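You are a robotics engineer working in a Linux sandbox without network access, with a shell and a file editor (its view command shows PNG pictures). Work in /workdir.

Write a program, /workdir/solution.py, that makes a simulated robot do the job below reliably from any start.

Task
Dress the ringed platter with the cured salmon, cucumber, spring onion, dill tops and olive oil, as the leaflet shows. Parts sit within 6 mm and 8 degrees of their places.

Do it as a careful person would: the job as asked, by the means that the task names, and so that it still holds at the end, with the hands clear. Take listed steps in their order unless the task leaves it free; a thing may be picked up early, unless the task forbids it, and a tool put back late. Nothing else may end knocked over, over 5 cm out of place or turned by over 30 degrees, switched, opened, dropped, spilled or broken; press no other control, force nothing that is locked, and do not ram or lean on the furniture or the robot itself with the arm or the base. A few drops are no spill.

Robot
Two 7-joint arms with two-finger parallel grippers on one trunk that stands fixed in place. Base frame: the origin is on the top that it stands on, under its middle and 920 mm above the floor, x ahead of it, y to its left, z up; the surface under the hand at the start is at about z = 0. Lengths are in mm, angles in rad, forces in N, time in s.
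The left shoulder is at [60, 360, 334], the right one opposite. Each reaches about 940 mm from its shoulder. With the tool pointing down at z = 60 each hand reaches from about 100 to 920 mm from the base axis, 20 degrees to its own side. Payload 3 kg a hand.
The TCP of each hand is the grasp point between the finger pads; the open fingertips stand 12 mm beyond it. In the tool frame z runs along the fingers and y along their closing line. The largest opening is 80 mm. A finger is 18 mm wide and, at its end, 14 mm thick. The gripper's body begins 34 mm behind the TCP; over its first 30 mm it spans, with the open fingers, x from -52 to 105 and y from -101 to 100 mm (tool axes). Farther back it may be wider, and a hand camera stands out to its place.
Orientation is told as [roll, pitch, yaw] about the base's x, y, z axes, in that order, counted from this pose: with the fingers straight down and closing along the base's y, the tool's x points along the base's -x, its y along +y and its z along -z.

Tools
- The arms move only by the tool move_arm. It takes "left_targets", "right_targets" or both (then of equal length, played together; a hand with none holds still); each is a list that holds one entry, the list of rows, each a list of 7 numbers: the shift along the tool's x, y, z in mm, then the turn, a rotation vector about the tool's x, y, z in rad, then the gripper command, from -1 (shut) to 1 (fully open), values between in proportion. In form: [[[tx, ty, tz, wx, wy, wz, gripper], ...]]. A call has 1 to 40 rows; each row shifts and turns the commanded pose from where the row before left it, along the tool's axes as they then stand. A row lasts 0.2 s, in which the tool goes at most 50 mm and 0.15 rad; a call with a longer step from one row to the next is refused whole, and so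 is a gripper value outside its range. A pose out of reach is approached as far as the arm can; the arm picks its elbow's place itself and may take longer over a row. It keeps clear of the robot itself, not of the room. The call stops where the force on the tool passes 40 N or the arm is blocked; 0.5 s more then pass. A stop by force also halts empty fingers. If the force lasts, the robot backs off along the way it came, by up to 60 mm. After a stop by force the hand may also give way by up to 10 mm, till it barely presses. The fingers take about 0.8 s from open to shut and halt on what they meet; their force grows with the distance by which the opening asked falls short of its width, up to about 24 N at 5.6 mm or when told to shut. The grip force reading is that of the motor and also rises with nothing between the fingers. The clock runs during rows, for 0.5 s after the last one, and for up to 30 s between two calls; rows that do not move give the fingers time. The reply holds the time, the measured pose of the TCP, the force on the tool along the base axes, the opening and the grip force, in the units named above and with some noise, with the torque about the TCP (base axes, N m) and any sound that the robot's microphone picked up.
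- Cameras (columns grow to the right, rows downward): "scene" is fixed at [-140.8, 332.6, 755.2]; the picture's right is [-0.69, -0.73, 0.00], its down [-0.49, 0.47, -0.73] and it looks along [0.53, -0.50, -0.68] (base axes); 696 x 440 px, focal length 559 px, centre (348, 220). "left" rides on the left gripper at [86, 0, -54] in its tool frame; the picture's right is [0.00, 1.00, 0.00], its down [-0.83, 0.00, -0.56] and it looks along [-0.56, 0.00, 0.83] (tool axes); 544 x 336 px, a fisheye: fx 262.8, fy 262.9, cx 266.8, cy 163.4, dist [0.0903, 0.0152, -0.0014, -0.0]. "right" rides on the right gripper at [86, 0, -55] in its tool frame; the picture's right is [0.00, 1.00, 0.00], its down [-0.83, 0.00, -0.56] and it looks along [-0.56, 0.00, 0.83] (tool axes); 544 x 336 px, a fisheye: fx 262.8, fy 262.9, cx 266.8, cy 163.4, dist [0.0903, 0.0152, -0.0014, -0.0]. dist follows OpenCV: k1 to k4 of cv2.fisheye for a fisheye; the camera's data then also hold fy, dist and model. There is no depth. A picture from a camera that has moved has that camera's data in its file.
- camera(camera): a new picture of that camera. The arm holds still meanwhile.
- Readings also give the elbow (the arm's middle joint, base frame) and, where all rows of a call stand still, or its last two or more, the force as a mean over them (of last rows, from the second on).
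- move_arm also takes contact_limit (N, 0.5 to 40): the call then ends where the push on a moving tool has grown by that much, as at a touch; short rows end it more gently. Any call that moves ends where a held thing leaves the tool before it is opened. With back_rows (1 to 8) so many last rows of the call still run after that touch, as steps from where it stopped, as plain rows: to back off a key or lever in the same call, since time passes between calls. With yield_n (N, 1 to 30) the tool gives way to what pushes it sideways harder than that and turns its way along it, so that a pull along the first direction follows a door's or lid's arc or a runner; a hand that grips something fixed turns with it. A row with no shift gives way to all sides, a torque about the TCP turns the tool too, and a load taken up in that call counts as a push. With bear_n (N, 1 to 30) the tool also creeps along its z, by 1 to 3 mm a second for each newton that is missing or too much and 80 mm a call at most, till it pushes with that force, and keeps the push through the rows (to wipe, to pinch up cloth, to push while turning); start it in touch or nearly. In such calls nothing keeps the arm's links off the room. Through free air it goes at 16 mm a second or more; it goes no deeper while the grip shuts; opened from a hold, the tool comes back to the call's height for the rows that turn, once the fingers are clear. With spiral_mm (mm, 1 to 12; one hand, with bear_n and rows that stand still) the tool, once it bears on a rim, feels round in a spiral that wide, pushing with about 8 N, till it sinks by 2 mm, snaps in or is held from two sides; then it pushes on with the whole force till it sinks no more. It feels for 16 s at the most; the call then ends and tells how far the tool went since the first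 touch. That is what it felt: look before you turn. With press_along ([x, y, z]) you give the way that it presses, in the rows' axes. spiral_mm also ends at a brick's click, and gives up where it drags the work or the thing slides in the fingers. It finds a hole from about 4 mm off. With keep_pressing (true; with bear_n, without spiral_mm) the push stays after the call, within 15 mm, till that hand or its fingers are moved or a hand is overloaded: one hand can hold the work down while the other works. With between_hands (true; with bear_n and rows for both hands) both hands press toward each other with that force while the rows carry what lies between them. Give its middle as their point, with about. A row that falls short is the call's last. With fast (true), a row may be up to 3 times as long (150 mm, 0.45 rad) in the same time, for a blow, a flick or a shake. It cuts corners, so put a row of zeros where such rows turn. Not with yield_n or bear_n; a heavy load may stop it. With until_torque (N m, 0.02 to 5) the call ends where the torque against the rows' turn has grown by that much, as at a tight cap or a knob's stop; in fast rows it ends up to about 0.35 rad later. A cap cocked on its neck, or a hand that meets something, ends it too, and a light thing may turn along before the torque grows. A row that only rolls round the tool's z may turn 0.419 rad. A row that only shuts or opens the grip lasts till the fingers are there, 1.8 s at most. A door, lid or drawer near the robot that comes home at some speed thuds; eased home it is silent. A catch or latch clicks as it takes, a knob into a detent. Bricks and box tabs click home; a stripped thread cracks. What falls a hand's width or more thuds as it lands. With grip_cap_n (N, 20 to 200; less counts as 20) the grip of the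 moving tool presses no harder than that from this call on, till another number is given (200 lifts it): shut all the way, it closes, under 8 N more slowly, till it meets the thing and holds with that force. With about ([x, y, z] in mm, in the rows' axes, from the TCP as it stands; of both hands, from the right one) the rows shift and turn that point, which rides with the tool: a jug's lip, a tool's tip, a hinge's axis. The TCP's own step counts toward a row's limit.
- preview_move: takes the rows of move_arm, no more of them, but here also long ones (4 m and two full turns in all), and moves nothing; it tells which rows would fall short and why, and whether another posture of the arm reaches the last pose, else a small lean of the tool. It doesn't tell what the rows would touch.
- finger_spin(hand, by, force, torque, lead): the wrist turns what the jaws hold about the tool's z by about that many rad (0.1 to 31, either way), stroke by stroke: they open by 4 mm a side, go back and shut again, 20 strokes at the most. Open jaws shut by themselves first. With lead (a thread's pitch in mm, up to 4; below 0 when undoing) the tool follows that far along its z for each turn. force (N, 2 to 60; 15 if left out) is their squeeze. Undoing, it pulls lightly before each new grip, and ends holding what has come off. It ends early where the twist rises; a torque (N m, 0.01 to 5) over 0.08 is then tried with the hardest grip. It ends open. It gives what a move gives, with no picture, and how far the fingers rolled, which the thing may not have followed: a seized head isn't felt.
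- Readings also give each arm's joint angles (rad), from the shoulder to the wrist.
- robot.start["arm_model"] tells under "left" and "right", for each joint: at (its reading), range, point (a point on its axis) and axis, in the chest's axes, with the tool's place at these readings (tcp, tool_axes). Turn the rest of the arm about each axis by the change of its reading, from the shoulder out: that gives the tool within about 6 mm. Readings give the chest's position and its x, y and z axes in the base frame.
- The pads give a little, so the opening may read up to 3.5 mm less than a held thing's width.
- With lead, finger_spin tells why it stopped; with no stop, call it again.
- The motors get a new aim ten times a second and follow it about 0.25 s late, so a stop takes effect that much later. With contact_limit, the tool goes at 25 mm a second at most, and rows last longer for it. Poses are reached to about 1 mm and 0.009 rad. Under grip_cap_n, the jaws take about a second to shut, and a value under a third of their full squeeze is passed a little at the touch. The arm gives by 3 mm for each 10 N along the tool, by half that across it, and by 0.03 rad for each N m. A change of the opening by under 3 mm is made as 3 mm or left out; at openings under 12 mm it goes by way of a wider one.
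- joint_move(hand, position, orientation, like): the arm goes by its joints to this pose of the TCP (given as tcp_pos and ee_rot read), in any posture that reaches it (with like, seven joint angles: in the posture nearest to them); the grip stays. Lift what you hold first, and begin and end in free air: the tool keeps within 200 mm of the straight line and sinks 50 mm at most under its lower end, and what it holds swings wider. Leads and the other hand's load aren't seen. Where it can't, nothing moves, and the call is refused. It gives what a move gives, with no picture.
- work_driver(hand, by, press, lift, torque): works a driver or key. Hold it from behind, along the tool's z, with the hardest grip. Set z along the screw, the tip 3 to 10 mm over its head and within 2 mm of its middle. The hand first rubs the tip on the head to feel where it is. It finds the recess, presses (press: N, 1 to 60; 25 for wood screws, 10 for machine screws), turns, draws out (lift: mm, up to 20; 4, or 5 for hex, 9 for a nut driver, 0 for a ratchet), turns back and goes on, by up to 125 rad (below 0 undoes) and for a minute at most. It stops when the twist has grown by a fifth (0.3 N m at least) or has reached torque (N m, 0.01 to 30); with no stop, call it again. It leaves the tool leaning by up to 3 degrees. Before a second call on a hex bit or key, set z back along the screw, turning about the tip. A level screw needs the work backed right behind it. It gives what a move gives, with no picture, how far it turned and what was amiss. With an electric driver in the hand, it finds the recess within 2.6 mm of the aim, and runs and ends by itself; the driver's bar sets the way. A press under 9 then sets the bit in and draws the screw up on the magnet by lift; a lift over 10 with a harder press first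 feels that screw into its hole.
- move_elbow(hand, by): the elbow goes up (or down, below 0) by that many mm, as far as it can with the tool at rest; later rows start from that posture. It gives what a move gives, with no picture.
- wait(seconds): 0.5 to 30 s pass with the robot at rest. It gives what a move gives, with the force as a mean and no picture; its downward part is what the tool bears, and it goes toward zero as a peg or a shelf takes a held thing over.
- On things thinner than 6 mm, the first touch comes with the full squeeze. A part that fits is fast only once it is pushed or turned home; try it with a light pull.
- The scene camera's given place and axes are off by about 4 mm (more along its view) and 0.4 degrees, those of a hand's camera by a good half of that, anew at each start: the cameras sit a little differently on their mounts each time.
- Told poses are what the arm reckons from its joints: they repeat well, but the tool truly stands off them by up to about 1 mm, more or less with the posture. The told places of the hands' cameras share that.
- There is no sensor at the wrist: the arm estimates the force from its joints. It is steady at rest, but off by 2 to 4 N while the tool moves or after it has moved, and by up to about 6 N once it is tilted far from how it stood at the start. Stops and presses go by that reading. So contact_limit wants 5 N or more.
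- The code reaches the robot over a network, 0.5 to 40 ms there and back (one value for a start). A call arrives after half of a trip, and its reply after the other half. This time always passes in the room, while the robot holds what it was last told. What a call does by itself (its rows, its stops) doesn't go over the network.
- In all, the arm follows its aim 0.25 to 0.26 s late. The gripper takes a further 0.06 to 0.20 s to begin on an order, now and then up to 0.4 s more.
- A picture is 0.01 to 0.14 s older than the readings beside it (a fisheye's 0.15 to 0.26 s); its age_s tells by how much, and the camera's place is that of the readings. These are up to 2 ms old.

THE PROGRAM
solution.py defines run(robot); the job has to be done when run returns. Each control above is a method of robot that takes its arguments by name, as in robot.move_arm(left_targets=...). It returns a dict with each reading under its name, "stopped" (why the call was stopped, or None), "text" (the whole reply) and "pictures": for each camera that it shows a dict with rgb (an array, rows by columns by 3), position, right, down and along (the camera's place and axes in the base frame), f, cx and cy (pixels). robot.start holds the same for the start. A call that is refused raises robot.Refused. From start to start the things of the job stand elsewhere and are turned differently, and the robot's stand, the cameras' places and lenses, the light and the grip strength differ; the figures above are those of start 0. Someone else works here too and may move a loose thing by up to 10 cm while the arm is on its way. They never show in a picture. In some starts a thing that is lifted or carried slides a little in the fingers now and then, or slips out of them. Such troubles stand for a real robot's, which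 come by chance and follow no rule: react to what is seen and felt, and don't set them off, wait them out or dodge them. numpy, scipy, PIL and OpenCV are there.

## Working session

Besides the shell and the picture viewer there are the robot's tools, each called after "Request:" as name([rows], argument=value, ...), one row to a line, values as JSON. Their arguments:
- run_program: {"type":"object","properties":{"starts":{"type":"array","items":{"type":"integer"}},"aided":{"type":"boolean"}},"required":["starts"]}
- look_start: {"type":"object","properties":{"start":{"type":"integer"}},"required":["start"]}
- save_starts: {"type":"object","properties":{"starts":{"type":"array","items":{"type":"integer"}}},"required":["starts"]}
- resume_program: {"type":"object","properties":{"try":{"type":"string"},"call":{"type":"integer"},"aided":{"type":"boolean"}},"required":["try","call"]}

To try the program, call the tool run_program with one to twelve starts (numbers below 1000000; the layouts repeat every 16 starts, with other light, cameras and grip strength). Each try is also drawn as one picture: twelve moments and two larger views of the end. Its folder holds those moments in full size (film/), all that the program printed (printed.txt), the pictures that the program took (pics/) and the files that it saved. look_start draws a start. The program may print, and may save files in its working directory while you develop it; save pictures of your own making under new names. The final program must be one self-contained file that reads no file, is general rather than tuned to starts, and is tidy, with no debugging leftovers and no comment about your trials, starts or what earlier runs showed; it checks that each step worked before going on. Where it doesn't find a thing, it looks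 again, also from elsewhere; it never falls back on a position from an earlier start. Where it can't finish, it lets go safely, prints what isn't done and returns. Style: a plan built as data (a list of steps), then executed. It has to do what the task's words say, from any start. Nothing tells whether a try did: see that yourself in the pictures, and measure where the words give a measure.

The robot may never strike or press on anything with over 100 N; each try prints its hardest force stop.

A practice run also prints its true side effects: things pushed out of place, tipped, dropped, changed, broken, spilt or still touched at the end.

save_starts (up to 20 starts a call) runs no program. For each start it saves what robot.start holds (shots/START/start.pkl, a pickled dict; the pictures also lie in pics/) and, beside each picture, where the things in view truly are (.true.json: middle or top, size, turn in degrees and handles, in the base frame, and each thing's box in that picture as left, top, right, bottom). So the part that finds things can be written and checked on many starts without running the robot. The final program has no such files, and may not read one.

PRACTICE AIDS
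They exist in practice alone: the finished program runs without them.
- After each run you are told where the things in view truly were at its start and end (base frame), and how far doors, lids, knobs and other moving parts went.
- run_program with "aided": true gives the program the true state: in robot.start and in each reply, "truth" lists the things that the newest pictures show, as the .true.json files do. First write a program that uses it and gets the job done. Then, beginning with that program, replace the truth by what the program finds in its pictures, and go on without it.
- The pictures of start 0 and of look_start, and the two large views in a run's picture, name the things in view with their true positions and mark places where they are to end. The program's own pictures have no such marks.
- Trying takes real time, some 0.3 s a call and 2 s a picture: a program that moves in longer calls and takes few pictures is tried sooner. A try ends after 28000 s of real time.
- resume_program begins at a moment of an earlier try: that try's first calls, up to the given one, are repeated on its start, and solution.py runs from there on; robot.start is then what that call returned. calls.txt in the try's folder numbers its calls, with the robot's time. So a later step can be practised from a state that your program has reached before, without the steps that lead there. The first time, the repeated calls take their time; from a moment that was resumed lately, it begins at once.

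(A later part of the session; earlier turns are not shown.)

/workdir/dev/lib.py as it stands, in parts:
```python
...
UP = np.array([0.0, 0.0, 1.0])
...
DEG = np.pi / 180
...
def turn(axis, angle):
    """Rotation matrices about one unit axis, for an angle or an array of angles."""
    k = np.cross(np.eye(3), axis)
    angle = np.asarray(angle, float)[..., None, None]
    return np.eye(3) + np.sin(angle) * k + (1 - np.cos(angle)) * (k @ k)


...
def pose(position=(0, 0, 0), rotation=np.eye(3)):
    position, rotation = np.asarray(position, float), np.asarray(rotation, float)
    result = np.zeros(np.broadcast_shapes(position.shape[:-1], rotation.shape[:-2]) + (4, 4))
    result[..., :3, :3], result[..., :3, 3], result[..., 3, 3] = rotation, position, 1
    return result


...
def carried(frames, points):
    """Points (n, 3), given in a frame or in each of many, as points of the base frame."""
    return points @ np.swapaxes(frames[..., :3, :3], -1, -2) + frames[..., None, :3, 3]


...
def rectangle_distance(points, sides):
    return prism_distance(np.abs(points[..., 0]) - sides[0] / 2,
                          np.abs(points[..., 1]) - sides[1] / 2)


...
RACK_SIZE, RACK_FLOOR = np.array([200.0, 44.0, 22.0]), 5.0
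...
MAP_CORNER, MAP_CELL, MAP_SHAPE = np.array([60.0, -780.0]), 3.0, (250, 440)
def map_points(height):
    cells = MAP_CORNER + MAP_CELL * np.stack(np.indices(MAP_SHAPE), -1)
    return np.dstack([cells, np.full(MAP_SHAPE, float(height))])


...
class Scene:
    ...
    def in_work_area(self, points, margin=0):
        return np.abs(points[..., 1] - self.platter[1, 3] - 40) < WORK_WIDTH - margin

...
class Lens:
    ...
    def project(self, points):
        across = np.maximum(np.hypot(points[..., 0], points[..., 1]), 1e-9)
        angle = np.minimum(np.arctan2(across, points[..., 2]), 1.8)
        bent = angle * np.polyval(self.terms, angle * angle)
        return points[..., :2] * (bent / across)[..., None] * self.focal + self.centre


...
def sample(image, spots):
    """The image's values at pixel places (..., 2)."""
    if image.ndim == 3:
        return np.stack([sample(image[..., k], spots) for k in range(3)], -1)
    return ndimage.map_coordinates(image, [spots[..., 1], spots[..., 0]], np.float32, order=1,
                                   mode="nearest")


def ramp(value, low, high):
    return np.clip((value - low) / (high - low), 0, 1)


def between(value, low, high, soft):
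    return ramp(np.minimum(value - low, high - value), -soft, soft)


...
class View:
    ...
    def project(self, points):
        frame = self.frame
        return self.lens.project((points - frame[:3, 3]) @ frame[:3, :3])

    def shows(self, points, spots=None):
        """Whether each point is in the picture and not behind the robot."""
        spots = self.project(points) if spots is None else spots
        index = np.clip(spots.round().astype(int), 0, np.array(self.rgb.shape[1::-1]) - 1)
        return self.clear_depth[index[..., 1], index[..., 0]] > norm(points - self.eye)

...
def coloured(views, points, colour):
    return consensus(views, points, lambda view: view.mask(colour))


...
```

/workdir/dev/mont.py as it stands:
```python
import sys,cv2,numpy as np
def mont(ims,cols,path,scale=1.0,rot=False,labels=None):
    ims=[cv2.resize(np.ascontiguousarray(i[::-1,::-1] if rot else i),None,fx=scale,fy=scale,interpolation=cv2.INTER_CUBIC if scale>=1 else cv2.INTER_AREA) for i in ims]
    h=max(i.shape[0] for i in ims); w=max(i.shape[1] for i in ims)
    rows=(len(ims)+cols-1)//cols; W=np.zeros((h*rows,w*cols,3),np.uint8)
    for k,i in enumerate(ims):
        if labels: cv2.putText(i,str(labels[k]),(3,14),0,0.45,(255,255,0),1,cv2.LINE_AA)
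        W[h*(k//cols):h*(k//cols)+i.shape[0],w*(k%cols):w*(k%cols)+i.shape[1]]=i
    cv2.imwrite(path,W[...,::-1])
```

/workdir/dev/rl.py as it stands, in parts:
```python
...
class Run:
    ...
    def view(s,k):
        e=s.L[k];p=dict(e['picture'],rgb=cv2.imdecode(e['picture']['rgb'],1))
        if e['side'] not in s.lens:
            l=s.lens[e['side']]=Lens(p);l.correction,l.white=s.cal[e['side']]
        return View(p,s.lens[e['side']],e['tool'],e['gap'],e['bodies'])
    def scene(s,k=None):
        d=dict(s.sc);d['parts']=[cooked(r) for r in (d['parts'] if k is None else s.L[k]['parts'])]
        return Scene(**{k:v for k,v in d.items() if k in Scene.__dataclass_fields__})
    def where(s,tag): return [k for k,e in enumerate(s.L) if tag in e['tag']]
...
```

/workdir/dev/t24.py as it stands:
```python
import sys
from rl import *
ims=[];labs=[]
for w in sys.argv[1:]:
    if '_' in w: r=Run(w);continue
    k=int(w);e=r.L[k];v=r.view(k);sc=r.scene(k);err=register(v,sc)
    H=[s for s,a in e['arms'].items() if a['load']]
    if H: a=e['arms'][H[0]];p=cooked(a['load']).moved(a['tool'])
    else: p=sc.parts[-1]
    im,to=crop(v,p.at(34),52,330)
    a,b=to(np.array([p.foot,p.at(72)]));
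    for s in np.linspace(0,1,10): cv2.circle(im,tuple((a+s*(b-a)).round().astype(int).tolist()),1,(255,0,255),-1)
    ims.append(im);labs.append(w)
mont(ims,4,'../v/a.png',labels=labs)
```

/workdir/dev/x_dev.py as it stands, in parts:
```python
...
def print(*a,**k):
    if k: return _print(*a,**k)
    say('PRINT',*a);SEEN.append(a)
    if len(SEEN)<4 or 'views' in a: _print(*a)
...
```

Request:
run_program(starts=[244,245,246,247,248,249,250,251,252,253,254,255], aided=true)

```text
start 244: the program ran to its end; ended at 1779 s after 1375 calls; force stops 0; side effects: none; picture: runs/067_start244/film.png
truly, at the start (base frame, mm): ringed platter middle [350.0, -120.0, 7.0], turned -90.0 degrees; cucumber cup middle [212.0, 159.0, 21.0], turned -90.0 degrees; salmon roll middle [172.0, -257.0, 15.0], turned -176.0 degrees; dill top middle [630.0, 136.0, 6.0], turned -85.0 degrees; cucumber ribbon curl middle [379.0, 67.0, 14.0], turned -179.0 degrees; spring onion brush middle [495.0, 138.0, 37.0], turned -90.0 degrees; cucumber cup middle [212.0, 95.0, 21.0], turned -65.0 degrees; salmon roll middle [184.0, -403.0, 15.0], turned 93.0 degrees; dill top middle [518.0, -60.0, 6.0], turned 107.0 degrees; cucumber ribbon curl middle [189.0, -140.0, 14.0], turned -68.0 degrees; spring onion brush middle [495.0, 74.0, 37.0], turned -90.0 degrees; cucumber cup middle [183.0, 3.0, 21.0], turned -160.0 degrees; salmon roll middle [271.0, -439.0, 15.0], turned 116.0 degrees; dill top middle [442.0, 192.0, 6.0], turned -34.0 degrees; cucumber ribbon curl middle [311.0, 50.0, 20.0], turned -58.0 degrees; spring onion brush middle [495.0, 10.0, 37.0], turned -90.0 degrees
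truly, at the end (base frame, mm): ringed platter middle [350.0, -120.0, 7.0], turned -90.0 degrees; cucumber cup middle [319.0, -177.0, 22.0], turned -119.0 degrees; salmon roll middle [419.0, -122.0, 33.0], turned -39.0 degrees; dill top middle [313.0, -178.0, 54.0], turned -151.0 degrees; cucumber ribbon curl middle [383.0, -62.0, 23.0], turned -178.0 degrees; spring onion brush middle [383.0, -177.0, 41.0], turned -127.0 degrees; cucumber cup middle [319.0, -61.0, 22.0], turned -64.0 degrees; salmon roll middle [317.0, -177.0, 33.0], turned 83.0 degrees; dill top middle [414.0, -123.0, 54.0], turned -141.0 degrees; cucumber ribbon curl middle [282.0, -121.0, 23.0], turned 152.0 degrees; spring onion brush middle [283.0, -121.0, 41.0], turned -95.0 degrees; cucumber cup middle [420.0, -121.0, 22.0], turned 116.0 degrees; salmon roll middle [318.0, -63.0, 33.0], turned 62.0 degrees; dill top middle [314.0, -64.0, 54.0], turned -141.0 degrees; cucumber ribbon curl middle [383.0, -177.0, 23.0], turned 132.0 degrees; spring onion brush middle [384.0, -62.0, 41.0], turned -105.0 degrees
the cucumber cup on ring 5: it has slipped out of the fingers
the salmon roll on ring 3: it has slipped out of the fingers
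the dill top on ring 3: it sat too loosely in the fingers
259 views 1781 s

start 245: the program ran to its end; ended at 1345 s after 1039 calls; force stops 0; side effects: none; picture: runs/067_start245/film.png
truly, at the start (base frame, mm): ringed platter middle [350.0, -120.0, 7.0], turned -90.0 degrees; cucumber cup middle [363.0, 144.0, 13.0], turned 175.0 degrees; salmon roll middle [179.0, -99.0, 15.0], turned 8.0 degrees; dill top middle [428.0, 150.0, 6.0], turned -105.0 degrees; cucumber ribbon curl middle [409.0, 71.0, 14.0], turned 41.0 degrees; spring onion brush middle [495.0, 138.0, 37.0], turned -90.0 degrees; cucumber cup middle [191.0, 129.0, 21.0], turned 127.0 degrees; salmon roll middle [176.0, -186.0, 15.0], turned -40.0 degrees; dill top middle [591.0, 118.0, 6.0], turned 120.0 degrees; cucumber ribbon curl middle [273.0, 95.0, 22.0], turned -20.0 degrees; spring onion brush middle [495.0, 74.0, 37.0], turned -90.0 degrees; cucumber cup middle [212.0, 31.0, 21.0], turned -40.0 degrees; salmon roll middle [514.0, -208.0, 15.0], turned 169.0 degrees; dill top middle [443.0, -309.0, 6.0], turned -94.0 degrees; cucumber ribbon curl middle [273.0, 31.0, 22.0], turned 50.0 degrees; spring onion brush middle [495.0, 10.0, 37.0], turned -90.0 degrees
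truly, at the end (base frame, mm): ringed platter middle [350.0, -120.0, 7.0], turned -90.0 degrees; cucumber cup middle [319.0, -61.0, 22.0], turned -161.0 degrees; salmon roll middle [318.0, -64.0, 33.0], turned 12.0 degrees; dill top middle [313.0, -62.0, 53.0], turned -140.0 degrees; cucumber ribbon curl middle [384.0, -62.0, 23.0], turned 73.0 degrees; spring onion brush middle [383.0, -180.0, 41.0], turned -102.0 degrees; cucumber cup middle [319.0, -179.0, 22.0], turned 74.0 degrees; salmon roll middle [318.0, -179.0, 33.0], turned -12.0 degrees; dill top middle [315.0, -176.0, 54.0], turned 160.0 degrees; cucumber ribbon curl middle [384.0, -179.0, 23.0], turned -37.0 degrees; spring onion brush middle [280.0, -120.0, 41.0], turned -66.0 degrees; cucumber cup middle [420.0, -120.0, 22.0], turned -128.0 degrees; salmon roll middle [419.0, -122.0, 33.0], turned 172.0 degrees; dill top middle [414.0, -119.0, 54.0], turned -180.0 degrees; cucumber ribbon curl middle [281.0, -120.0, 23.0], turned -18.0 degrees; spring onion brush middle [385.0, -63.0, 41.0], turned -105.0 degrees
210 views 1452 s

start 246: the program ran to its end; ended at 1652 s after 1252 calls; force stops 0; side effects: none; picture: runs/067_start246/film.png
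truly, at the start (base frame, mm): ringed platter middle [350.0, -320.0, 7.0], turned -90.0 degrees; cucumber cup middle [193.0, -296.0, 13.0], turned -80.0 degrees; salmon roll middle [304.0, -565.0, 23.0], turned 128.0 degrees; dill top middle [425.0, -144.0, 6.0], turned -48.0 degrees; cucumber ribbon curl middle [357.0, -138.0, 14.0], turned -79.0 degrees; spring onion brush middle [509.0, -48.0, 37.0], turned -89.0 degrees; cucumber cup middle [173.0, -83.0, 19.0], turned 103.0 degrees; salmon roll middle [186.0, -406.0, 15.0], turned -117.0 degrees; dill top middle [433.0, -51.0, 6.0], turned 95.0 degrees; cucumber ribbon curl middle [342.0, -58.0, 14.0], turned 106.0 degrees; spring onion brush middle [510.0, -112.0, 37.0], turned -89.0 degrees; cucumber cup middle [174.0, -162.0, 20.0], turned -74.0 degrees; salmon roll middle [495.0, -596.0, 15.0], turned -75.0 degrees; dill top middle [527.0, -269.0, 6.0], turned 154.0 degrees; cucumber ribbon curl middle [273.0, -169.0, 22.0], turned 50.0 degrees; spring onion brush middle [511.0, -176.0, 37.0], turned -89.0 degrees
truly, at the end (base frame, mm): ringed platter middle [350.0, -320.0, 7.0], turned -90.0 degrees; cucumber cup middle [319.0, -378.0, 22.0], turned -108.0 degrees; salmon roll middle [316.0, -262.0, 33.0], turned 43.0 degrees; dill top middle [312.0, -263.0, 54.0], turned -152.0 degrees; cucumber ribbon curl middle [384.0, -261.0, 23.0], turned -112.0 degrees; spring onion brush middle [385.0, -379.0, 41.0], turned -116.0 degrees; cucumber cup middle [421.0, -321.0, 22.0], turned 115.0 degrees; salmon roll middle [420.0, -322.0, 33.0], turned -44.0 degrees; dill top middle [315.0, -375.0, 54.0], turned 160.0 degrees; cucumber ribbon curl middle [384.0, -378.0, 23.0], turned 67.0 degrees; spring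 onion brush middle [282.0, -320.0, 41.0], turned -64.0 degrees; cucumber cup middle [318.0, -261.0, 22.0], turned 17.0 degrees; salmon roll middle [318.0, -379.0, 33.0], turned 168.0 degrees; dill top middle [419.0, -324.0, 54.0], turned -150.0 degrees; cucumber ribbon curl middle [282.0, -319.0, 23.0], turned 13.0 degrees; spring onion brush middle [384.0, -261.0, 41.0], turned -95.0 degrees
the cucumber cup on ring 1: the right arm refused a move: it found no way there; nothing moved
the cucumber cup on ring 3: no clear way for the right arm
the cucumber cup on ring 3: the right arm refused a move: it found no way there; nothing moved
235 views 1743 s

start 247: the program ran to its end; ended at 2123 s after 1554 calls; force stops 3, the hardest at 78 N; side effects: none; picture: runs/067_start247/film.png
truly, at the start (base frame, mm): ringed platter middle [350.0, -120.0, 7.0], turned -90.0 degrees; cucumber cup middle [212.0, 159.0, 21.0], turned -90.0 degrees; salmon roll middle [425.0, -298.0, 14.0], turned 92.0 degrees; dill top middle [506.0, 168.0, 41.0], turned -94.0 degrees; cucumber ribbon curl middle [341.0, 154.0, 14.0], turned -17.0 degrees; spring onion brush middle [506.0, 140.0, 37.0], turned -93.0 degrees; cucumber cup middle [212.0, 95.0, 21.0], turned -65.0 degrees; salmon roll middle [498.0, -376.0, 15.0], turned 55.0 degrees; dill top middle [434.0, 158.0, 6.0], turned 5.0 degrees; cucumber ribbon curl middle [418.0, 63.0, 14.0], turned -52.0 degrees; spring onion brush middle [503.0, 76.0, 37.0], turned -93.0 degrees; cucumber cup middle [187.0, -82.0, 13.0], turned -96.0 degrees; salmon roll middle [502.0, -220.0, 15.0], turned -72.0 degrees; dill top middle [598.0, 103.0, 6.0], turned -131.0 degrees; cucumber ribbon curl middle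 [175.0, -183.0, 14.0], turned 128.0 degrees; spring onion brush middle [499.0, 12.0, 37.0], turned -93.0 degrees
truly, at the end (base frame, mm): ringed platter middle [350.0, -120.0, 7.0], turned -90.0 degrees; cucumber cup middle [319.0, -179.0, 22.0], turned -126.0 degrees; salmon roll middle [319.0, -61.0, 33.0], turned -160.0 degrees; dill top middle [503.0, 192.0, 41.0], turned -157.0 degrees; cucumber ribbon curl middle [385.0, -179.0, 23.0], turned -53.0 degrees; spring onion brush middle [385.0, -179.0, 41.0], turned -150.0 degrees; cucumber cup middle [318.0, -61.0, 22.0], turned -66.0 degrees; salmon roll middle [318.0, -181.0, 33.0], turned 95.0 degrees; dill top middle [314.0, -181.0, 54.0], turned -150.0 degrees; cucumber ribbon curl middle [384.0, -61.0, 23.0], turned -9.0 degrees; spring onion brush middle [283.0, -121.0, 41.0], turned -89.0 degrees; cucumber cup middle [421.0, -120.0, 22.0], turned -107.0 degrees; salmon roll middle [419.0, -120.0, 33.0], turned -47.0 degrees; dill top middle [417.0, -122.0, 54.0], turned -140.0 degrees; cucumber ribbon curl middle [283.0, -120.0, 23.0], turned -41.0 degrees; spring onion brush middle [384.0, -62.0, 41.0], turned -108.0 degrees
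the spring onion brush on ring 2: it has shifted in the fingers
the spring onion brush on ring 6: the fingers met something on their way to the spring onion brush
the spring onion brush on ring 6: it has shifted in the fingers
317 views 2124 s

start 248: the program ran to its end; ended at 1384 s after 1083 calls; force stops 0; side effects: none; picture: runs/067_start248/film.png
truly, at the start (base frame, mm): ringed platter middle [350.0, -170.0, 7.0], turned -90.0 degrees; salmon roll middle [191.0, -461.0, 19.0], turned -120.0 degrees; dill top middle [512.0, -97.0, 6.0], turned 22.0 degrees; cucumber ribbon curl middle [620.0, 89.0, 14.0], turned 120.0 degrees; spring onion brush middle [498.0, 112.0, 37.0], turned -88.0 degrees; cucumber cup middle [425.0, -1.0, 13.0], turned 41.0 degrees; salmon roll middle [510.0, -307.0, 15.0], turned 73.0 degrees; dill top middle [391.0, 90.0, 6.0], turned 115.0 degrees; cucumber ribbon curl middle [304.0, 36.0, 22.0], turned -94.0 degrees; spring onion brush middle [500.0, 48.0, 37.0], turned -88.0 degrees; salmon roll middle [454.0, -426.0, 15.0], turned 60.0 degrees; dill top middle [501.0, -185.0, 6.0], turned -20.0 degrees; cucumber ribbon curl middle [188.0, -270.0, 14.0], turned -155.0 degrees; spring onion brush middle [503.0, -16.0, 37.0], turned -88.0 degrees; olive oil dish middle [314.0, -446.0, 22.0], turned -36.0 degrees; leaflet middle [664.0, -190.0, 133.0], turned -90.0 degrees
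truly, at the end (base frame, mm): ringed platter middle [350.0, -170.0, 7.0], turned -90.0 degrees; cucumber cup middle [317.0, -228.0, 22.0], turned 100.0 degrees; salmon roll middle [317.0, -227.0, 33.0], turned -153.0 degrees; dill top middle [314.0, -115.0, 54.0], turned -130.0 degrees; cucumber ribbon curl middle [383.0, -229.0, 23.0], turned 37.0 degrees; spring onion brush middle [384.0, -229.0, 41.0], turned -100.0 degrees; cucumber cup middle [421.0, -169.0, 22.0], turned 31.0 degrees; salmon roll middle [420.0, -170.0, 33.0], turned 90.0 degrees; dill top middle [312.0, -227.0, 54.0], turned -150.0 degrees; cucumber ribbon curl middle [384.0, -111.0, 23.0], turned -99.0 degrees; spring onion brush middle [283.0, -171.0, 41.0], turned 53.0 degrees; cucumber cup middle [318.0, -112.0, 22.0], turned 97.0 degrees; salmon roll middle [319.0, -114.0, 33.0], turned 93.0 degrees; dill top middle [416.0, -168.0, 54.0], turned 179.0 degrees; cucumber ribbon curl middle [282.0, -171.0, 23.0], turned 16.0 degrees; spring onion brush middle [384.0, -111.0, 41.0], turned -89.0 degrees
217 views 1449 s

start 249: the program ran to its end; ended at 2439 s after 1843 calls; force stops 0; side effects: bites roll0 broken; picture: runs/067_start249/film.png
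truly, at the start (base frame, mm): ringed platter middle [350.0, -220.0, 7.0], turned -90.0 degrees; cucumber cup middle [212.0, 59.0, 21.0], turned -90.0 degrees; salmon roll middle [510.0, -367.0, 15.0], turned -37.0 degrees; dill top middle [598.0, 102.0, 6.0], turned 103.0 degrees; cucumber ribbon curl middle [389.0, -32.0, 14.0], turned 86.0 degrees; spring onion brush middle [495.0, 38.0, 37.0], turned -90.0 degrees; cucumber cup middle [176.0, -227.0, 13.0], turned -109.0 degrees; salmon roll middle [191.0, -299.0, 15.0], turned -73.0 degrees; dill top middle [466.0, 70.0, 22.0], turned 31.0 degrees; cucumber ribbon curl middle [313.0, -13.0, 19.0], turned 60.0 degrees; spring onion brush middle [495.0, -26.0, 37.0], turned -90.0 degrees; cucumber cup middle [212.0, -69.0, 21.0], turned -40.0 degrees; salmon roll middle [277.0, -538.0, 14.0], turned -179.0 degrees; dill top middle [596.0, 14.0, 6.0], turned -180.0 degrees; cucumber ribbon curl middle [516.0, -184.0, 14.0], turned 109.0 degrees; spring onion brush middle [495.0, -90.0, 37.0], turned -90.0 degrees
truly, at the end (base frame, mm): ringed platter middle [350.0, -220.0, 7.0], turned -90.0 degrees; cucumber cup middle [315.0, -282.0, 22.0], turned 56.0 degrees; salmon roll middle [422.0, -224.0, 33.0], turned -16.0 degrees; dill top middle [313.0, -285.0, 54.0], turned -15.0 degrees; cucumber ribbon curl middle [382.0, -161.0, 23.0], turned 57.0 degrees; spring onion brush middle [384.0, -279.0, 41.0], turned -88.0 degrees; cucumber cup middle [421.0, -222.0, 22.0], turned 36.0 degrees; salmon roll middle [317.0, -163.0, 33.0], turned -63.0 degrees; dill top middle [420.0, -224.0, 54.0], turned 137.0 degrees; cucumber ribbon curl middle [282.0, -221.0, 23.0], turned 64.0 degrees; spring onion brush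 middle [282.0, -222.0, 41.0], turned 67.0 degrees; cucumber cup middle [318.0, -161.0, 22.0], turned -97.0 degrees; salmon roll middle [315.0, -284.0, 33.0], turned -91.0 degrees; dill top middle [312.0, -165.0, 53.0], turned -130.0 degrees; cucumber ribbon curl middle [383.0, -279.0, 23.0], turned 138.0 degrees; spring onion brush middle [383.0, -161.0, 41.0], turned -84.0 degrees
the olive oil dish on the middle ring: the olive oil dish is not where it was
the dill top on ring 1: it has slipped out of the fingers
the dill top on ring 5: it has slipped out of the fingers
302 views 2529 s

start 250: the program ran to its end; ended at 1469 s after 1134 calls; force stops 0; side effects: none; picture: runs/067_start250/film.png
truly, at the start (base frame, mm): ringed platter middle [350.0, -120.0, 7.0], turned -90.0 degrees; cucumber cup middle [269.0, 145.0, 21.0], turned 144.0 degrees; salmon roll middle [500.0, -215.0, 15.0], turned -93.0 degrees; dill top middle [624.0, 143.0, 6.0], turned -67.0 degrees; cucumber ribbon curl middle [348.0, 132.0, 14.0], turned 114.0 degrees; spring onion brush middle [506.0, 143.0, 37.0], turned -88.0 degrees; cucumber cup middle [168.0, 8.0, 18.0], turned 116.0 degrees; salmon roll middle [354.0, -317.0, 23.0], turned 174.0 degrees; dill top middle [418.0, 125.0, 6.0], turned 13.0 degrees; cucumber ribbon curl middle [516.0, -99.0, 14.0], turned 142.0 degrees; spring onion brush middle [509.0, 79.0, 37.0], turned -88.0 degrees; cucumber cup middle [186.0, -146.0, 13.0], turned -37.0 degrees; salmon roll middle [490.0, -288.0, 15.0], turned -11.0 degrees; dill top middle [403.0, 64.0, 6.0], turned -83.0 degrees; cucumber ribbon curl middle [271.0, 55.0, 22.0], turned 34.0 degrees; spring onion brush middle [511.0, 15.0, 37.0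], turned -88.0 degrees
truly, at the end (base frame, mm): ringed platter middle [350.0, -120.0, 7.0], turned -90.0 degrees; cucumber cup middle [319.0, -178.0, 22.0], turned 101.0 degrees; salmon roll middle [419.0, -120.0, 33.0], turned -94.0 degrees; dill top middle [312.0, -177.0, 54.0], turned -170.0 degrees; cucumber ribbon curl middle [382.0, -178.0, 23.0], turned 50.0 degrees; spring onion brush middle [383.0, -178.0, 41.0], turned -107.0 degrees; cucumber cup middle [318.0, -61.0, 22.0], turned 116.0 degrees; salmon roll middle [318.0, -62.0, 33.0], turned -154.0 degrees; dill top middle [313.0, -63.0, 54.0], turned -140.0 degrees; cucumber ribbon curl middle [383.0, -61.0, 23.0], turned 168.0 degrees; spring onion brush middle [282.0, -120.0, 41.0], turned -86.0 degrees; cucumber cup middle [420.0, -119.0, 22.0], turned 68.0 degrees; salmon roll middle [317.0, -179.0, 33.0], turned 22.0 degrees; dill top middle [415.0, -118.0, 54.0], turned 179.0 degrees; cucumber ribbon curl middle [282.0, -120.0, 23.0], turned -9.0 degrees; spring onion brush middle [383.0, -61.0, 41.0], turned -77.0 degrees
217 views 1528 s

start 251: the program ran to its end; ended at 2690 s after 2154 calls; force stops 0; side effects: none; picture: runs/067_start251/film.png
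truly, at the start (base frame, mm): ringed platter middle [350.0, -220.0, 7.0], turned -90.0 degrees; cucumber cup middle [196.0, 31.0, 21.0], turned -169.0 degrees; salmon roll middle [350.0, -542.0, 14.0], turned 3.0 degrees; dill top middle [573.0, 15.0, 6.0], turned 115.0 degrees; cucumber ribbon curl middle [353.0, 33.0, 14.0], turned -81.0 degrees; spring onion brush middle [495.0, 38.0, 37.0], turned -90.0 degrees; cucumber cup middle [276.0, 9.0, 21.0], turned 79.0 degrees; salmon roll middle [171.0, -457.0, 15.0], turned 14.0 degrees; dill top middle [440.0, -62.0, 6.0], turned 118.0 degrees; cucumber ribbon curl middle [200.0, -157.0, 14.0], turned 91.0 degrees; spring onion brush middle [495.0, -26.0, 37.0], turned -90.0 degrees; cucumber cup middle [362.0, -41.0, 13.0], turned 128.0 degrees; salmon roll middle [462.0, -452.0, 15.0], turned -171.0 degrees; dill top middle [423.0, 42.0, 6.0], turned 20.0 degrees; cucumber ribbon curl middle [273.0, -69.0, 22.0], turned 50.0 degrees; spring onion brush middle [495.0, -90.0, 37.0], turned -90.0 degrees
truly, at the end (base frame, mm): ringed platter middle [350.0, -220.0, 7.0], turned -90.0 degrees; cucumber cup middle [319.0, -279.0, 22.0], turned -103.0 degrees; salmon roll middle [318.0, -279.0, 33.0], turned 58.0 degrees; dill top middle [314.0, -169.0, 54.0], turned -65.0 degrees; cucumber ribbon curl middle [385.0, -279.0, 23.0], turned -133.0 degrees; spring onion brush middle [385.0, -278.0, 41.0], turned -97.0 degrees; cucumber cup middle [318.0, -164.0, 22.0], turned 92.0 degrees; salmon roll middle [318.0, -166.0, 33.0], turned 129.0 degrees; dill top middle [417.0, -224.0, 54.0], turned -131.0 degrees; cucumber ribbon curl middle [283.0, -218.0, 23.0], turned 116.0 degrees; spring onion brush middle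 [284.0, -219.0, 41.0], turned 50.0 degrees; cucumber cup middle [421.0, -220.0, 22.0], turned 109.0 degrees; salmon roll middle [421.0, -221.0, 33.0], turned -147.0 degrees; dill top middle [315.0, -277.0, 54.0], turned 156.0 degrees; cucumber ribbon curl middle [387.0, -161.0, 23.0], turned 0.0 degrees; spring onion brush middle [387.0, -161.0, 41.0], turned -82.0 degrees
the dill top on ring 3: it does not sit in its place
the dill top on ring 3: it has shifted in the fingers
the dill top on ring 3: it has slipped out of the fingers
385 views 2765 s

start 252: the program ran to its end; ended at 1379 s after 1095 calls; force stops 0; side effects: none; picture: runs/067_start252/film.png
truly, at the start (base frame, mm): ringed platter middle [350.0, -120.0, 7.0], turned -90.0 degrees; cucumber cup middle [200.0, 109.0, 21.0], turned -49.0 degrees; salmon roll middle [507.0, -299.0, 15.0], turned 121.0 degrees; dill top middle [516.0, 167.0, 6.0], turned 99.0 degrees; cucumber ribbon curl middle [380.0, 63.0, 14.0], turned -10.0 degrees; spring onion brush middle [462.0, 175.0, 37.0], turned -93.0 degrees; cucumber cup middle [173.0, -143.0, 13.0], turned -145.0 degrees; salmon roll middle [171.0, -268.0, 15.0], turned -4.0 degrees; dill top middle [516.0, -126.0, 6.0], turned 144.0 degrees; cucumber ribbon curl middle [299.0, 79.0, 22.0], turned 3.0 degrees; spring onion brush middle [458.0, 111.0, 37.0], turned -93.0 degrees; cucumber cup middle [287.0, 150.0, 21.0], turned 56.0 degrees; salmon roll middle [412.0, -271.0, 23.0], turned 45.0 degrees; dill top middle [384.0, 148.0, 6.0], turned -38.0 degrees; cucumber ribbon curl middle [189.0, -61.0, 14.0], turned 24.0 degrees; spring onion brush middle [455.0, 47.0, 37.0], turned -93.0 degrees
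truly, at the end (base frame, mm): ringed platter middle [350.0, -120.0, 7.0], turned -90.0 degrees; cucumber cup middle [318.0, -62.0, 22.0], turned -73.0 degrees; salmon roll middle [318.0, -179.0, 33.0], turned 166.0 degrees; dill top middle [313.0, -178.0, 54.0], turned -161.0 degrees; cucumber ribbon curl middle [383.0, -61.0, 23.0], turned 19.0 degrees; spring onion brush middle [384.0, -179.0, 41.0], turned -111.0 degrees; cucumber cup middle [421.0, -119.0, 22.0], turned -20.0 degrees; salmon roll middle [318.0, -64.0, 33.0], turned 39.0 degrees; dill top middle [415.0, -121.0, 54.0], turned -140.0 degrees; cucumber ribbon curl middle [384.0, -178.0, 23.0], turned -14.0 degrees; spring onion brush middle [282.0, -121.0, 41.0], turned -109.0 degrees; cucumber cup middle [319.0, -177.0, 22.0], turned 4.0 degrees; salmon roll middle [420.0, -120.0, 33.0], turned 64.0 degrees; dill top middle [313.0, -65.0, 54.0], turned -140.0 degrees; cucumber ribbon curl middle [282.0, -120.0, 23.0], turned 2.0 degrees; spring onion brush middle [383.0, -61.0, 41.0], turned -88.0 degrees
213 views 1425 s

start 253: the program ran to its end; ended at 1555 s after 1194 calls; force stops 0; side effects: none; picture: runs/067_start253/film.png
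truly, at the start (base frame, mm): ringed platter middle [350.0, -120.0, 7.0], turned -90.0 degrees; cucumber cup middle [212.0, 159.0, 21.0], turned -90.0 degrees; salmon roll middle [183.0, -313.0, 23.0], turned -119.0 degrees; dill top middle [596.0, 86.0, 6.0], turned 79.0 degrees; cucumber ribbon curl middle [420.0, 134.0, 14.0], turned 51.0 degrees; spring onion brush middle [495.0, 138.0, 37.0], turned -90.0 degrees; cucumber cup middle [212.0, 95.0, 21.0], turned -65.0 degrees; salmon roll middle [426.0, -305.0, 15.0], turned 102.0 degrees; dill top middle [339.0, 148.0, 6.0], turned 43.0 degrees; cucumber ribbon curl middle [394.0, 53.0, 14.0], turned -173.0 degrees; spring onion brush middle [495.0, 74.0, 37.0], turned -90.0 degrees; cucumber cup middle [189.0, -72.0, 13.0], turned -80.0 degrees; salmon roll middle [512.0, -102.0, 15.0], turned 33.0 degrees; dill top middle [612.0, 193.0, 6.0], turned 138.0 degrees; cucumber ribbon curl middle [320.0, 43.0, 18.0], turned -99.0 degrees; spring onion brush middle [495.0, 10.0, 37.0], turned -90.0 degrees
truly, at the end (base frame, mm): ringed platter middle [350.0, -120.0, 7.0], turned -90.0 degrees; cucumber cup middle [319.0, -179.0, 22.0], turned -125.0 degrees; salmon roll middle [318.0, -179.0, 33.0], turned 159.0 degrees; dill top middle [416.0, -117.0, 54.0], turned -180.0 degrees; cucumber ribbon curl middle [384.0, -178.0, 23.0], turned 35.0 degrees; spring onion brush middle [385.0, -178.0, 41.0], turned -114.0 degrees; cucumber cup middle [318.0, -61.0, 22.0], turned -43.0 degrees; salmon roll middle [318.0, -63.0, 33.0], turned 140.0 degrees; dill top middle [312.0, -64.0, 54.0], turned -141.0 degrees; cucumber ribbon curl middle [384.0, -62.0, 23.0], turned -146.0 degrees; spring onion brush middle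 [283.0, -120.0, 41.0], turned -75.0 degrees; cucumber cup middle [420.0, -119.0, 22.0], turned -144.0 degrees; salmon roll middle [421.0, -120.0, 33.0], turned 43.0 degrees; dill top middle [316.0, -175.0, 54.0], turned 149.0 degrees; cucumber ribbon curl middle [282.0, -121.0, 23.0], turned 91.0 degrees; spring onion brush middle [384.0, -61.0, 41.0], turned -106.0 degrees
the salmon roll on ring 5: the right arm refused a move: it found no way there; nothing moved
the salmon roll on ring 5: the right arm refused a move: it found no way there; nothing moved
the salmon roll on ring 5: the right arm refused a move: it found no way there; nothing moved
226 views 1648 s

start 254: the program ran to its end; ended at 1741 s after 1326 calls; force stops 0; side effects: none; picture: runs/067_start254/film.png
truly, at the start (base frame, mm): ringed platter middle [350.0, -170.0, 7.0], turned -90.0 degrees; salmon roll middle [171.0, -335.0, 15.0], turned 32.0 degrees; dill top middle [537.0, 42.0, 6.0], turned -31.0 degrees; cucumber ribbon curl middle [273.0, 109.0, 22.0], turned -90.0 degrees; spring onion brush middle [495.0, 88.0, 37.0], turned -90.0 degrees; salmon roll middle [180.0, -445.0, 15.0], turned 158.0 degrees; dill top middle [680.0, 84.0, 6.0], turned -67.0 degrees; cucumber ribbon curl middle [321.0, 10.0, 18.0], turned -15.0 degrees; spring onion brush middle [495.0, 24.0, 37.0], turned -90.0 degrees; cucumber cup middle [411.0, 39.0, 13.0], turned -31.0 degrees; salmon roll middle [360.0, -433.0, 23.0], turned -172.0 degrees; dill top middle [454.0, 135.0, 6.0], turned 173.0 degrees; cucumber ribbon curl middle [178.0, -157.0, 14.0], turned -107.0 degrees; spring onion brush middle [495.0, -40.0, 37.0], turned -90.0 degrees; olive oil dish middle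 [512.0, -130.0, 14.0], turned 172.0 degrees; leaflet middle [668.0, -200.0, 133.0], turned -91.0 degrees
truly, at the end (base frame, mm): ringed platter middle [350.0, -170.0, 7.0], turned -90.0 degrees; cucumber cup middle [318.0, -228.0, 22.0], turned 52.0 degrees; salmon roll middle [318.0, -112.0, 33.0], turned 35.0 degrees; dill top middle [415.0, -168.0, 54.0], turned 179.0 degrees; cucumber ribbon curl middle [282.0, -170.0, 23.0], turned 46.0 degrees; spring onion brush middle [384.0, -229.0, 41.0], turned -96.0 degrees; cucumber cup middle [319.0, -111.0, 22.0], turned -40.0 degrees; salmon roll middle [317.0, -229.0, 33.0], turned -104.0 degrees; dill top middle [312.0, -227.0, 54.0], turned -169.0 degrees; cucumber ribbon curl middle [385.0, -112.0, 23.0], turned -3.0 degrees; spring onion brush middle [282.0, -170.0, 41.0], turned 60.0 degrees; cucumber cup middle [420.0, -169.0, 22.0], turned -31.0 degrees; salmon roll middle [419.0, -171.0, 33.0], turned -130.0 degrees; dill top middle [313.0, -113.0, 54.0], turned -140.0 degrees; cucumber ribbon curl middle [385.0, -228.0, 23.0], turned -61.0 degrees; spring onion brush middle [385.0, -113.0, 41.0], turned -94.0 degrees
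the cucumber curl on ring 4: the fingers found nothing to hold
the cucumber curl on ring 6: it has slipped out of the fingers
the salmon roll on ring 3: it has slipped out of the fingers
257 views 1774 s

start 255: the program ran to its end; ended at 1514 s after 1156 calls; force stops 0; side effects: bites roll1 broken; picture: runs/067_start255/film.png
truly, at the start (base frame, mm): ringed platter middle [350.0, -120.0, 7.0], turned -90.0 degrees; cucumber cup middle [212.0, 159.0, 21.0], turned -90.0 degrees; salmon roll middle [489.0, -283.0, 15.0], turned -1.0 degrees; dill top middle [593.0, 116.0, 6.0], turned 75.0 degrees; cucumber ribbon curl middle [280.0, 130.0, 22.0], turned -177.0 degrees; spring onion brush middle [498.0, 138.0, 37.0], turned -89.0 degrees; cucumber cup middle [386.0, 153.0, 13.0], turned 90.0 degrees; salmon roll middle [260.0, -343.0, 23.0], turned -169.0 degrees; dill top middle [397.0, 70.0, 6.0], turned 69.0 degrees; cucumber ribbon curl middle [180.0, -173.0, 14.0], turned 61.0 degrees; spring onion brush middle [499.0, 74.0, 37.0], turned -89.0 degrees; cucumber cup middle [187.0, 45.0, 21.0], turned 44.0 degrees; salmon roll middle [444.0, -300.0, 15.0], turned 175.0 degrees; dill top middle [525.0, -221.0, 6.0], turned -118.0 degrees; cucumber ribbon curl middle [312.0, 47.0, 20.0], turned -11.0 degrees; spring onion brush middle [501.0, 10.0, 37.0], turned -89.0 degrees
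truly, at the end (base frame, mm): ringed platter middle [350.0, -120.0, 7.0], turned -90.0 degrees; cucumber cup middle [319.0, -180.0, 22.0], turned -153.0 degrees; salmon roll middle [420.0, -123.0, 33.0], turned 23.0 degrees; dill top middle [315.0, -176.0, 54.0], turned 151.0 degrees; cucumber ribbon curl middle [384.0, -178.0, 23.0], turned 162.0 degrees; spring onion brush middle [385.0, -178.0, 41.0], turned -103.0 degrees; cucumber cup middle [420.0, -121.0, 22.0], turned 66.0 degrees; salmon roll middle [317.0, -180.0, 33.0], turned 95.0 degrees; dill top middle [316.0, -64.0, 54.0], turned -131.0 degrees; cucumber ribbon curl middle [283.0, -119.0, 23.0], turned -104.0 degrees; spring onion brush middle [284.0, -119.0, 41.0], turned -102.0 degrees; cucumber cup middle [319.0, -61.0, 22.0], turned -63.0 degrees; salmon roll middle [321.0, -62.0, 33.0], turned -149.0 degrees; dill top middle [417.0, -122.0, 54.0], turned 179.0 degrees; cucumber ribbon curl middle [384.0, -61.0, 23.0], turned 51.0 degrees; spring onion brush middle [384.0, -60.0, 41.0], turned -100.0 degrees
219 views 1615 s
```

```bash
cd /workdir/dev; sed -n '/== the spring onion brush on ring 2/,$p' ../runs/067_start247/dev.txt | grep -v "squeeze\|fit measure_seated\|lowered\|before\|setback in" | awk '/fit measure_load/{if(c++>0)next} !/fit measure_load/{c=0} {print}' | cut -c1-150 | head -120
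```

```text
   819 v128 == the spring onion brush on ring 2
   836 v131 inspect rush [498.4  11.3  56.6] t1 | err [-0.6 -0.7 19.6] T0 n 15
   836 v131 plan right Seat cost 0.1 lean -1 axis 0 h 48 off 0 w 12.8
   843 v132  fit grip moved [ 1.3  2.2 -0. ] 0 deg a0.56 rush [499.7  13.5  56.6] t1 | err [ 0.7  1.5 19.6] T0
   863 v134  fit measure_load moved [ -0.5  -0.1 -10.5] 2 deg a0.69 rush [382.4 -62.2  85.2] t2 | err [-0.6 -0.2  8.2] T1 [ 0.   0.1 -0.2] [-0.1  0.2 
   869 v136 PRINT the spring onion brush on ring 2: it has shifted in the fingers
   869 v136 == the spring onion brush on ring 2
   882 v138  fit measure_load moved [ 0.4 -0.  -1. ] 1 deg a0.84 rush [383.5 -62.9  95.1] t1 | err [-0.5  0.1  1.1] T1 [ 0.   0.1 -0.1] [ 0.5  0.8 -0.
   884 v138 move short [-0.6  0.7 -0.6] F 11.2
   886 v140  fit measure_load moved [-0.3 -0.2 -0.1] 0 deg a0.86 rush [382.2 -62.1  75.8] t1 | err [-0.8 -0.1  0.8] T1 [0.2 0.2 0. ] [ 0.5  0.7 -0.2]
   901 v144 == the spring onion brush on ring 4
   917 v147 inspect rush [502.7  75.2  52.7] t0 | err [-0.3 -0.8 15.7] T0 n 15
   917 v147 plan right Seat cost 0.1 lean 0 axis 0 h 48 off 0 w 12.8
   925 v148  fit grip moved [1.6 2.  0. ] 0 deg a0.60 rush [504.4  77.2  52.7] t0 | err [ 1.4  1.2 15.7] T0
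   946 v150  fit measure_load moved [  0.4  -0.6 -12.4] 3 deg a0.75 rush [ 282.5 -121.6   83.7] t3 | err [-0.5 -0.6  2.7] T2 [-0.1  0.2 -0. ] [ 0.1 -0
   947 v150 move short [ 0.2 -1.   0. ] F 12.7
   950 v152  fit measure_load moved [ 0.2  1.  -1.7] 1 deg a0.80 rush [ 282.2 -120.9   75.4] t1 | err [-0.8  0.1  1.4] T1 [-0.4 -0.  -0.2] [ 0.  -0.1 
   953 v152 move short [ 0.4  0.5 -0.5] F 12.1
   955 v154  fit measure_load moved [-0.  -0.1  0.3] 1 deg a0.74 rush [ 282.4 -120.5   62.8] t2 | err [-0.6  0.5  1.8] T1 [-0.2  0.  -0.3] [ 0.  -0.2 
   965 v156 == the spring onion brush on ring 6
   984 v159 inspect rush [505.9 137.5  56.3] t3 | err [-0.1 -1.5 19.3] T0 n 15
   984 v159 plan right Seat cost 0.0 lean 3 axis -0 h 48 off 0 w 12.8
   997 v160  fit grip moved [0.4 1.6 0. ] 0 deg a0.75 rush [506.4 139.1  56.3] t3 | err [ 0.4  0.1 19.3] T0
  1003 v160   STOP move_arm row 4 (right hand): the force on the tool changed by as much as 
  1004 v160   STOP move_arm row 3 (right hand): the force on the tool changed by as much as 
  1004 v160 move short [-0.   0.7 15.5] F 0.1
  1007 v160 PRINT the spring onion brush on ring 6: the fingers met something on their way to the spring onion brush
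  1007 v160 == the spring onion brush on ring 6
  1028 v163 inspect rush [505.7 137.7  59.1] t0 | err [-0.3 -1.3 22.1] T0 n 15
  1028 v163 plan right Seat cost 0.0 lean -0 axis 0 h 48 off 0 w 12.8
  1042 v164  fit grip moved [ 0.7  2.4 -0. ] 0 deg a0.59 rush [506.5 140.   59.1] t0 | err [ 0.5  1.  22.1] T0
  1048 v164 move short [ 0.5 -0.2  0.9] F 0.1
  1053 v164 move short [0.6 0.4 0.7] F 12.1
  1061 v166  fit measure_load moved [-0.   1.8 -3.1] 1 deg a0.68 rush [ 384.  -178.6   93.7] t1 | err [ 0.   0.4 18.7] T1 [ 0.1 -0.6  0.3] [0.  0.  0.
  1070 v170 move short [0.7 0.  0.7] F 11.8
  1072 v172  fit measure_load moved [-0.1  0.1 -4.7] 1 deg a0.79 rush [ 384.6 -179.3   72.9] t0 | err [-0.4 -0.3  6.9] T3 [-0.  -0.4  0.3] [ 0.  -0.  
  1074 v172 move short [ 0.3  0.8 -0.2] F 11.6
  1074 v172 PRINT the spring onion brush on ring 6: it has shifted in the fingers
  1074 v172 == the spring onion brush on ring 6
  1086 v174  fit measure_load moved [ 0.2  0.2 -5.6] 2 deg a0.87 rush [ 384.3 -180.6   91.4] t2 | err [-0.7 -0.6  1.4] T3 [-0.2 -0.5  0.3] [0.1 0.2 0.
  1088 v174 move short [-0.4 -0.5 -0.6] F 11.8
  1090 v176  fit measure_load moved [-0.3 -0.1 -0.2] 0 deg a0.91 rush [ 383.5 -180.4   75.8] t1 | err [-0.5 -0.4  0.8] T1 [ 0.1 -0.5  0.1] [0.1 0.2 0.
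  1105 v180 == the dill top on ring 1
  1135 v186 inspect  top [434.1 158.8   9.3] t77 | err [0.1 0.8 3.3] T78 n 15
  1135 v186 plan right Seat cost 3.0 lean 35 axis -42 h 58 off 4 w 32.8
  1148 v187  fit grip moved [1.  0.5 0. ] 0 deg a0.99  top [435.1 159.3   9.3] t77 | err [1.1 1.3 3.3] T78
  1150 v187   STOP move_arm row 2 (right hand): the force on the tool changed by as much as 
  1155 v187   STOP move_arm row 6 (right hand): the force on the tool changed by as much as 
  1156 v187   STOP move_arm row 2 (right hand): the force on the tool changed by as much as 
  1156 v187 move short [0.6 0.4 6.2] F 0.1
  1159 v187 PRINT the dill top on ring 1: the fingers met something on their way to the dill top
  1159 v187 == the dill top on ring 1
  1179 v193 inspect  top [597.8 101.4   9.9] t78 | err [-0.2 -1.6  3.9] T78 n 15
  1179 v193 plan right Seat cost 2.8 lean 36 axis -42 h 58 off 4 w 32.8
  1184 v194  fit grip moved [-0.  -0.1 -0. ] 0 deg a0.98  top [597.8 101.4   9.9] t78 | err [-0.2 -1.6  3.9] T78
  1199 v194 move short [ 0.4  0.7 -0.4] F 4.0
  1208 v196  fit measure_load moved [-0.5 -0.7  0.3] 1 deg a0.89  top [ 498.  -122.1  187.4] t1 | err [ 1.  -4.1  1.4] T1 [-0.5 -0.6  1.3] [1.6 1.5 0.
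  1225 v200 move short [-0.6 -0.4 -0.3] F 4.1
  1226 v200   STOP move_arm row 1 (right hand): the force on the tool changed by as much as 
  1227 v200 move short [0.4 0.3 1.4] F 3.6
  1228 v200 release right side 9 gap 29.8 stem y 1.4 belly -178 spin -149
  1258 v203 after d T2 [ 3.8 -0.3] z54 m0.0 s T0 [-1.3 -0.3] z33 dir 139 spin [-1]
  1258 v203 == the dill top on ring 3
  1287 v209 inspect  top [434.1 158.8   9.5] t77 | err [0.1 0.8 3.5] T78 n 15
  1287 v209 plan left Seat cost 4.5 lean 41 axis -36 h 58 off 4 w 32.8
  1296 v210  fit grip moved [ 0.   0.3 -0. ] 0 deg a0.99  top [434.1 159.1   9.5] t77 | err [0.1 1.1 3.5] T78
  1301 v210   STOP move_arm row 5 (left hand): the force on the tool changed by as much as w
  1302 v210   STOP move_arm row 2 (left hand): the force on the tool changed by as much as w
  1302 v210 move short [ 0.1  0.3 16.6] F 0.0
  1305 v210 move short [ 1.  -0.2  0.3] F 0.1
  1305 v210 PRINT the dill top on ring 3: the fingers met something on their way to the dill top
  1305 v210 == the dill top on ring 3
  1339 v216 inspect  top [434.2 158.8   9.6] t77 | err [0.2 0.8 3.6] T78 n 15
  1339 v216 plan right StopoverFalse cost 5.3 lean 0 axis 77 h 58 off 2 w 34.8
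  1355 v217  fit grip moved [ 0.2 -0.7  0. ] 0 deg a0.91  top [434.4 158.1   9.6] t77 | err [0.4 0.1 3.6] T78
  1360 v217   STOP move_arm row 4 (right hand): the force on the tool changed by as much as 
  1361 v217   STOP move_arm row 2 (right hand): the force on the tool changed by as much as 
  1361 v217 move short [ 0.5  0.1 21. ] F 0.1
  1365 v217 PRINT the dill top on ring 3: the fingers met something on their way to the dill top
  1365 v217 == the dill top on ring 3
  1390 v223 inspect  top [434.2 158.8   9.5] t77 | err [0.2 0.8 3.5] T78 n 15
  1390 v223 plan left StopoverFalse cost 5.3 lean -0 axis -77 h 58 off 2 w 34.8
  1400 v224  fit grip moved [-0.3  0.3 -0. ] 0 deg a0.99  top [433.8 159.2   9.5] t77 | err [-0.2  1.2  3.5] T78
  1403 v224 move short [ 0.2 -0.9 -0.2] F 0.0
  1404 v224   STOP move_arm row 4 (left hand): the force on the tool changed by as much as w
  1406 v224   STOP move_arm row 3 (left hand): the force on the tool changed by as much as w
  1406 v224 move short [ 0.6 -0.6 20.9] F 0.1
  1408 v224 PRINT the dill top on ring 3: the fingers met something on their way to the dill top
  1408 v224 == the dill top on ring 3
  1441 v230 inspect  top [434.1 158.8   9.7] t77 | err [0.1 0.8 3.7] T78 n 15
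  1441 v230 plan right StopoverFalse cost 5.8 lean 0 axis 75 h 58 off 2 w 34.8
  1457 v231  fit grip moved [ 0.1 -0.5  0. ] 0 deg a0.98  top [434.1 158.3   9.7] t77 | err [0.1 0.3 3.7] T78
  1461 v231   STOP move_arm row 4 (right hand): the force on the tool changed by as much as 
  1462 v231   STOP move_arm row 2 (right hand): the force on the tool changed by as much as 
  1462 v231 move short [-0.   1.  19.4] F 0.1
  1465 v231 PRINT the dill top on ring 3: the fingers met something on their way to the dill top
  1465 v231 == the dill top on ring 3
  1491 v237 inspect  top [434.1 158.6   9.4] t78 | err [0.1 0.6 3.4] T78 n 15
  1491 v237 plan right Seat cost 6.1 lean 48 axis -30 h 61 off 4 w 32.8
  1507 v238  fit grip moved [1.2 0.4 0. ] 0 deg a0.99  top [435.2 159.    9.4] t78 | err [1.2 1.  3.4] T78
  1512 v238   STOP move_arm row 4 (right hand): the force on the tool changed by as much as 
  1513 v238   STOP move_arm row 2 (right hand): the force on the tool changed by as much as 
  1513 v238 move short [-0.   0.1 18.3] F 0.1
  1515 v238 PRINT the dill top on ring 3: the fingers met something on their way to the dill top
  1515 v238 == the dill top on ring 3
  1542 v244 inspect  top [434.1 158.9   9.5] t77 | err [0.1 0.9 3.5] T78 n 15
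  1542 v244 plan right StopoverFalse cost 5.7 lean -0 axis -77 h 58 off 2 w 34.8
  1559 v245  fit grip moved [-0.1  1.   0. ] 0 deg a0.99  top [434.1 159.9   9.5] t77 | err [0.1 1.9 3.5] T78
  1563 v245   STOP move_arm row 4 (right hand): the force on the tool changed by as much as 
  1564 v245   STOP move_arm row 2 (right hand): the force on the tool changed by as much as 
  1564 v245 move short [ 0.5  0.1 20. ] F 0.0
  1567 v245 PRINT the dill top on ring 3: the fingers met something on their way to the dill top
  1567 v245 == the dill top on ring 3
  1595 v251 inspect  top [434.1 158.9   9.7] t77 | err [0.1 0.9 3.7] T78 n 15
  1595 v251 plan left StopoverFalse cost 5.8 lean -0 axis -75 h 58 off 2 w 34.8
  1604 v252  fit grip moved [-0.1  0.2 -0. ] 0 deg a0.98  top [434.  159.1   9.7] t77 | err [0.  1.1 3.7] T78
  1607 v252 move short [ 0.1 -0.  -1. ] F 0.1
  1609 v252   STOP move_arm row 4 (left hand): the force on the tool changed by as much as w
  1610 v252   STOP move_arm row 2 (left hand): the force on the tool changed by as much as w
  1610 v252 move short [ 0.6  0.5 20. ] F 0.1
```

```bash
cd /workdir/dev; grep -n "STOP" ../runs/067_start247/dev.txt | grep -v "changed by" | cut -c1-140; cat > t95.py <<'E'
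from rl import *
import sys
def score_of(views, scene, colour='wood'):
    cells = map_points(RACK_SIZE[2])
    wood = coloured(views, cells, colour).astype(np.float32)
    window = np.stack(np.mgrid[-42:43, -42:43], -1) * MAP_CELL
    best = (0, None)
    for bearing in np.arange(0, 180, 1.5) * DEG:
        off = rectangle_distance(window @ turn(UP, bearing)[:2, :2], RACK_SIZE)
        inside, around = ramp(off, 1.5, -1.5), between(off, 0, 15, 1.5)
        score = cv2.filter2D(wood, -1, inside / inside.sum() - around / around.sum())
        score *= scene.in_work_area(cells)
        if score.max() > best[0]:
            place = cells[np.unravel_index(score.argmax(), score.shape)] * [1, 1, 0]
            best = (score.max(), pose(place, turn(UP, bearing)))
    return best
if __name__=='__main__':
  out=[]
  for d in sorted(glob.glob('/workdir/runs/06[4679]_start*')+glob.glob('/workdir/runs/05[678]_start*')):
    r=Run(d.split('/')[-1]);K=[k for k in r.where('views_down') if k<30];vs=[r.view(k) for k in K];sc=r.scene(0)
    s,f=score_of(vs,sc);pts=carried(f,np.array([(x,y,22) for x in range(-90,91,10) for y in (-15,15)]))
    C=np.vstack([sample(v.rgb,v.project(pts))[v.shows(pts)]*100/v.lens.white for v in vs]);c=np.median(C,0)
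    out.append((s,d[-12:],f[:2,3],c,c[0]/c[1],c[2]/c[1],vs[0].lens.white))
  out.sort(key=lambda o:o[0])
  for o in out[:10]+out[-3:]: print('%.2f'%o[0],*o[1:4],'%.2f %.2f'%o[4:6],o[6])
  print(len(out),np.percentile([o[4:6] for o in out],[0,5,50,95,100],axis=0).T*100)
E
python3 t95.py; python3 t24.py 067_start247 17 18 19 184
```

```text
325:  1857 v287   STOP move_arm row 4 (left hand): the force on the tool passed its limit at 50 
337:  1904 v294   STOP move_arm row 4 (left hand): the force on the tool passed its limit at 78 
338:  1905 v294   STOP move_arm row 2 (left hand): the force on the tool passed its limit at 40 
373:  2044 v305   STOP move_arm row 2 (right hand): the held thing left the tool; the commanded Traceback (most recent call last):
  File "/workdir/dev/t95.py", line 20, in <module>
    r=Run(d.split('/')[-1]);K=[k for k in r.where('views_down') if k<30];vs=[r.view(k) for k in K];sc=r.scene(0)
  File "/workdir/dev/rl.py", line 13, in __init__
    s.L,s.sc,s.cal=pickle.load(open(s.dir+'/log.pkl','rb'));s.lens={}
                               ~~~~^^^^^^^^^^^^^^^^^^^^^^^
FileNotFoundError: [Errno 2] No such file or directory: '/workdir/runs/056_start150/log.pkl'
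Traceback (most recent call last):
  File "/workdir/dev/t24.py", line 9, in <module>
    else: p=sc.parts[-1]
            ~~~~~~~~^^^^
IndexError: list index out of range
```

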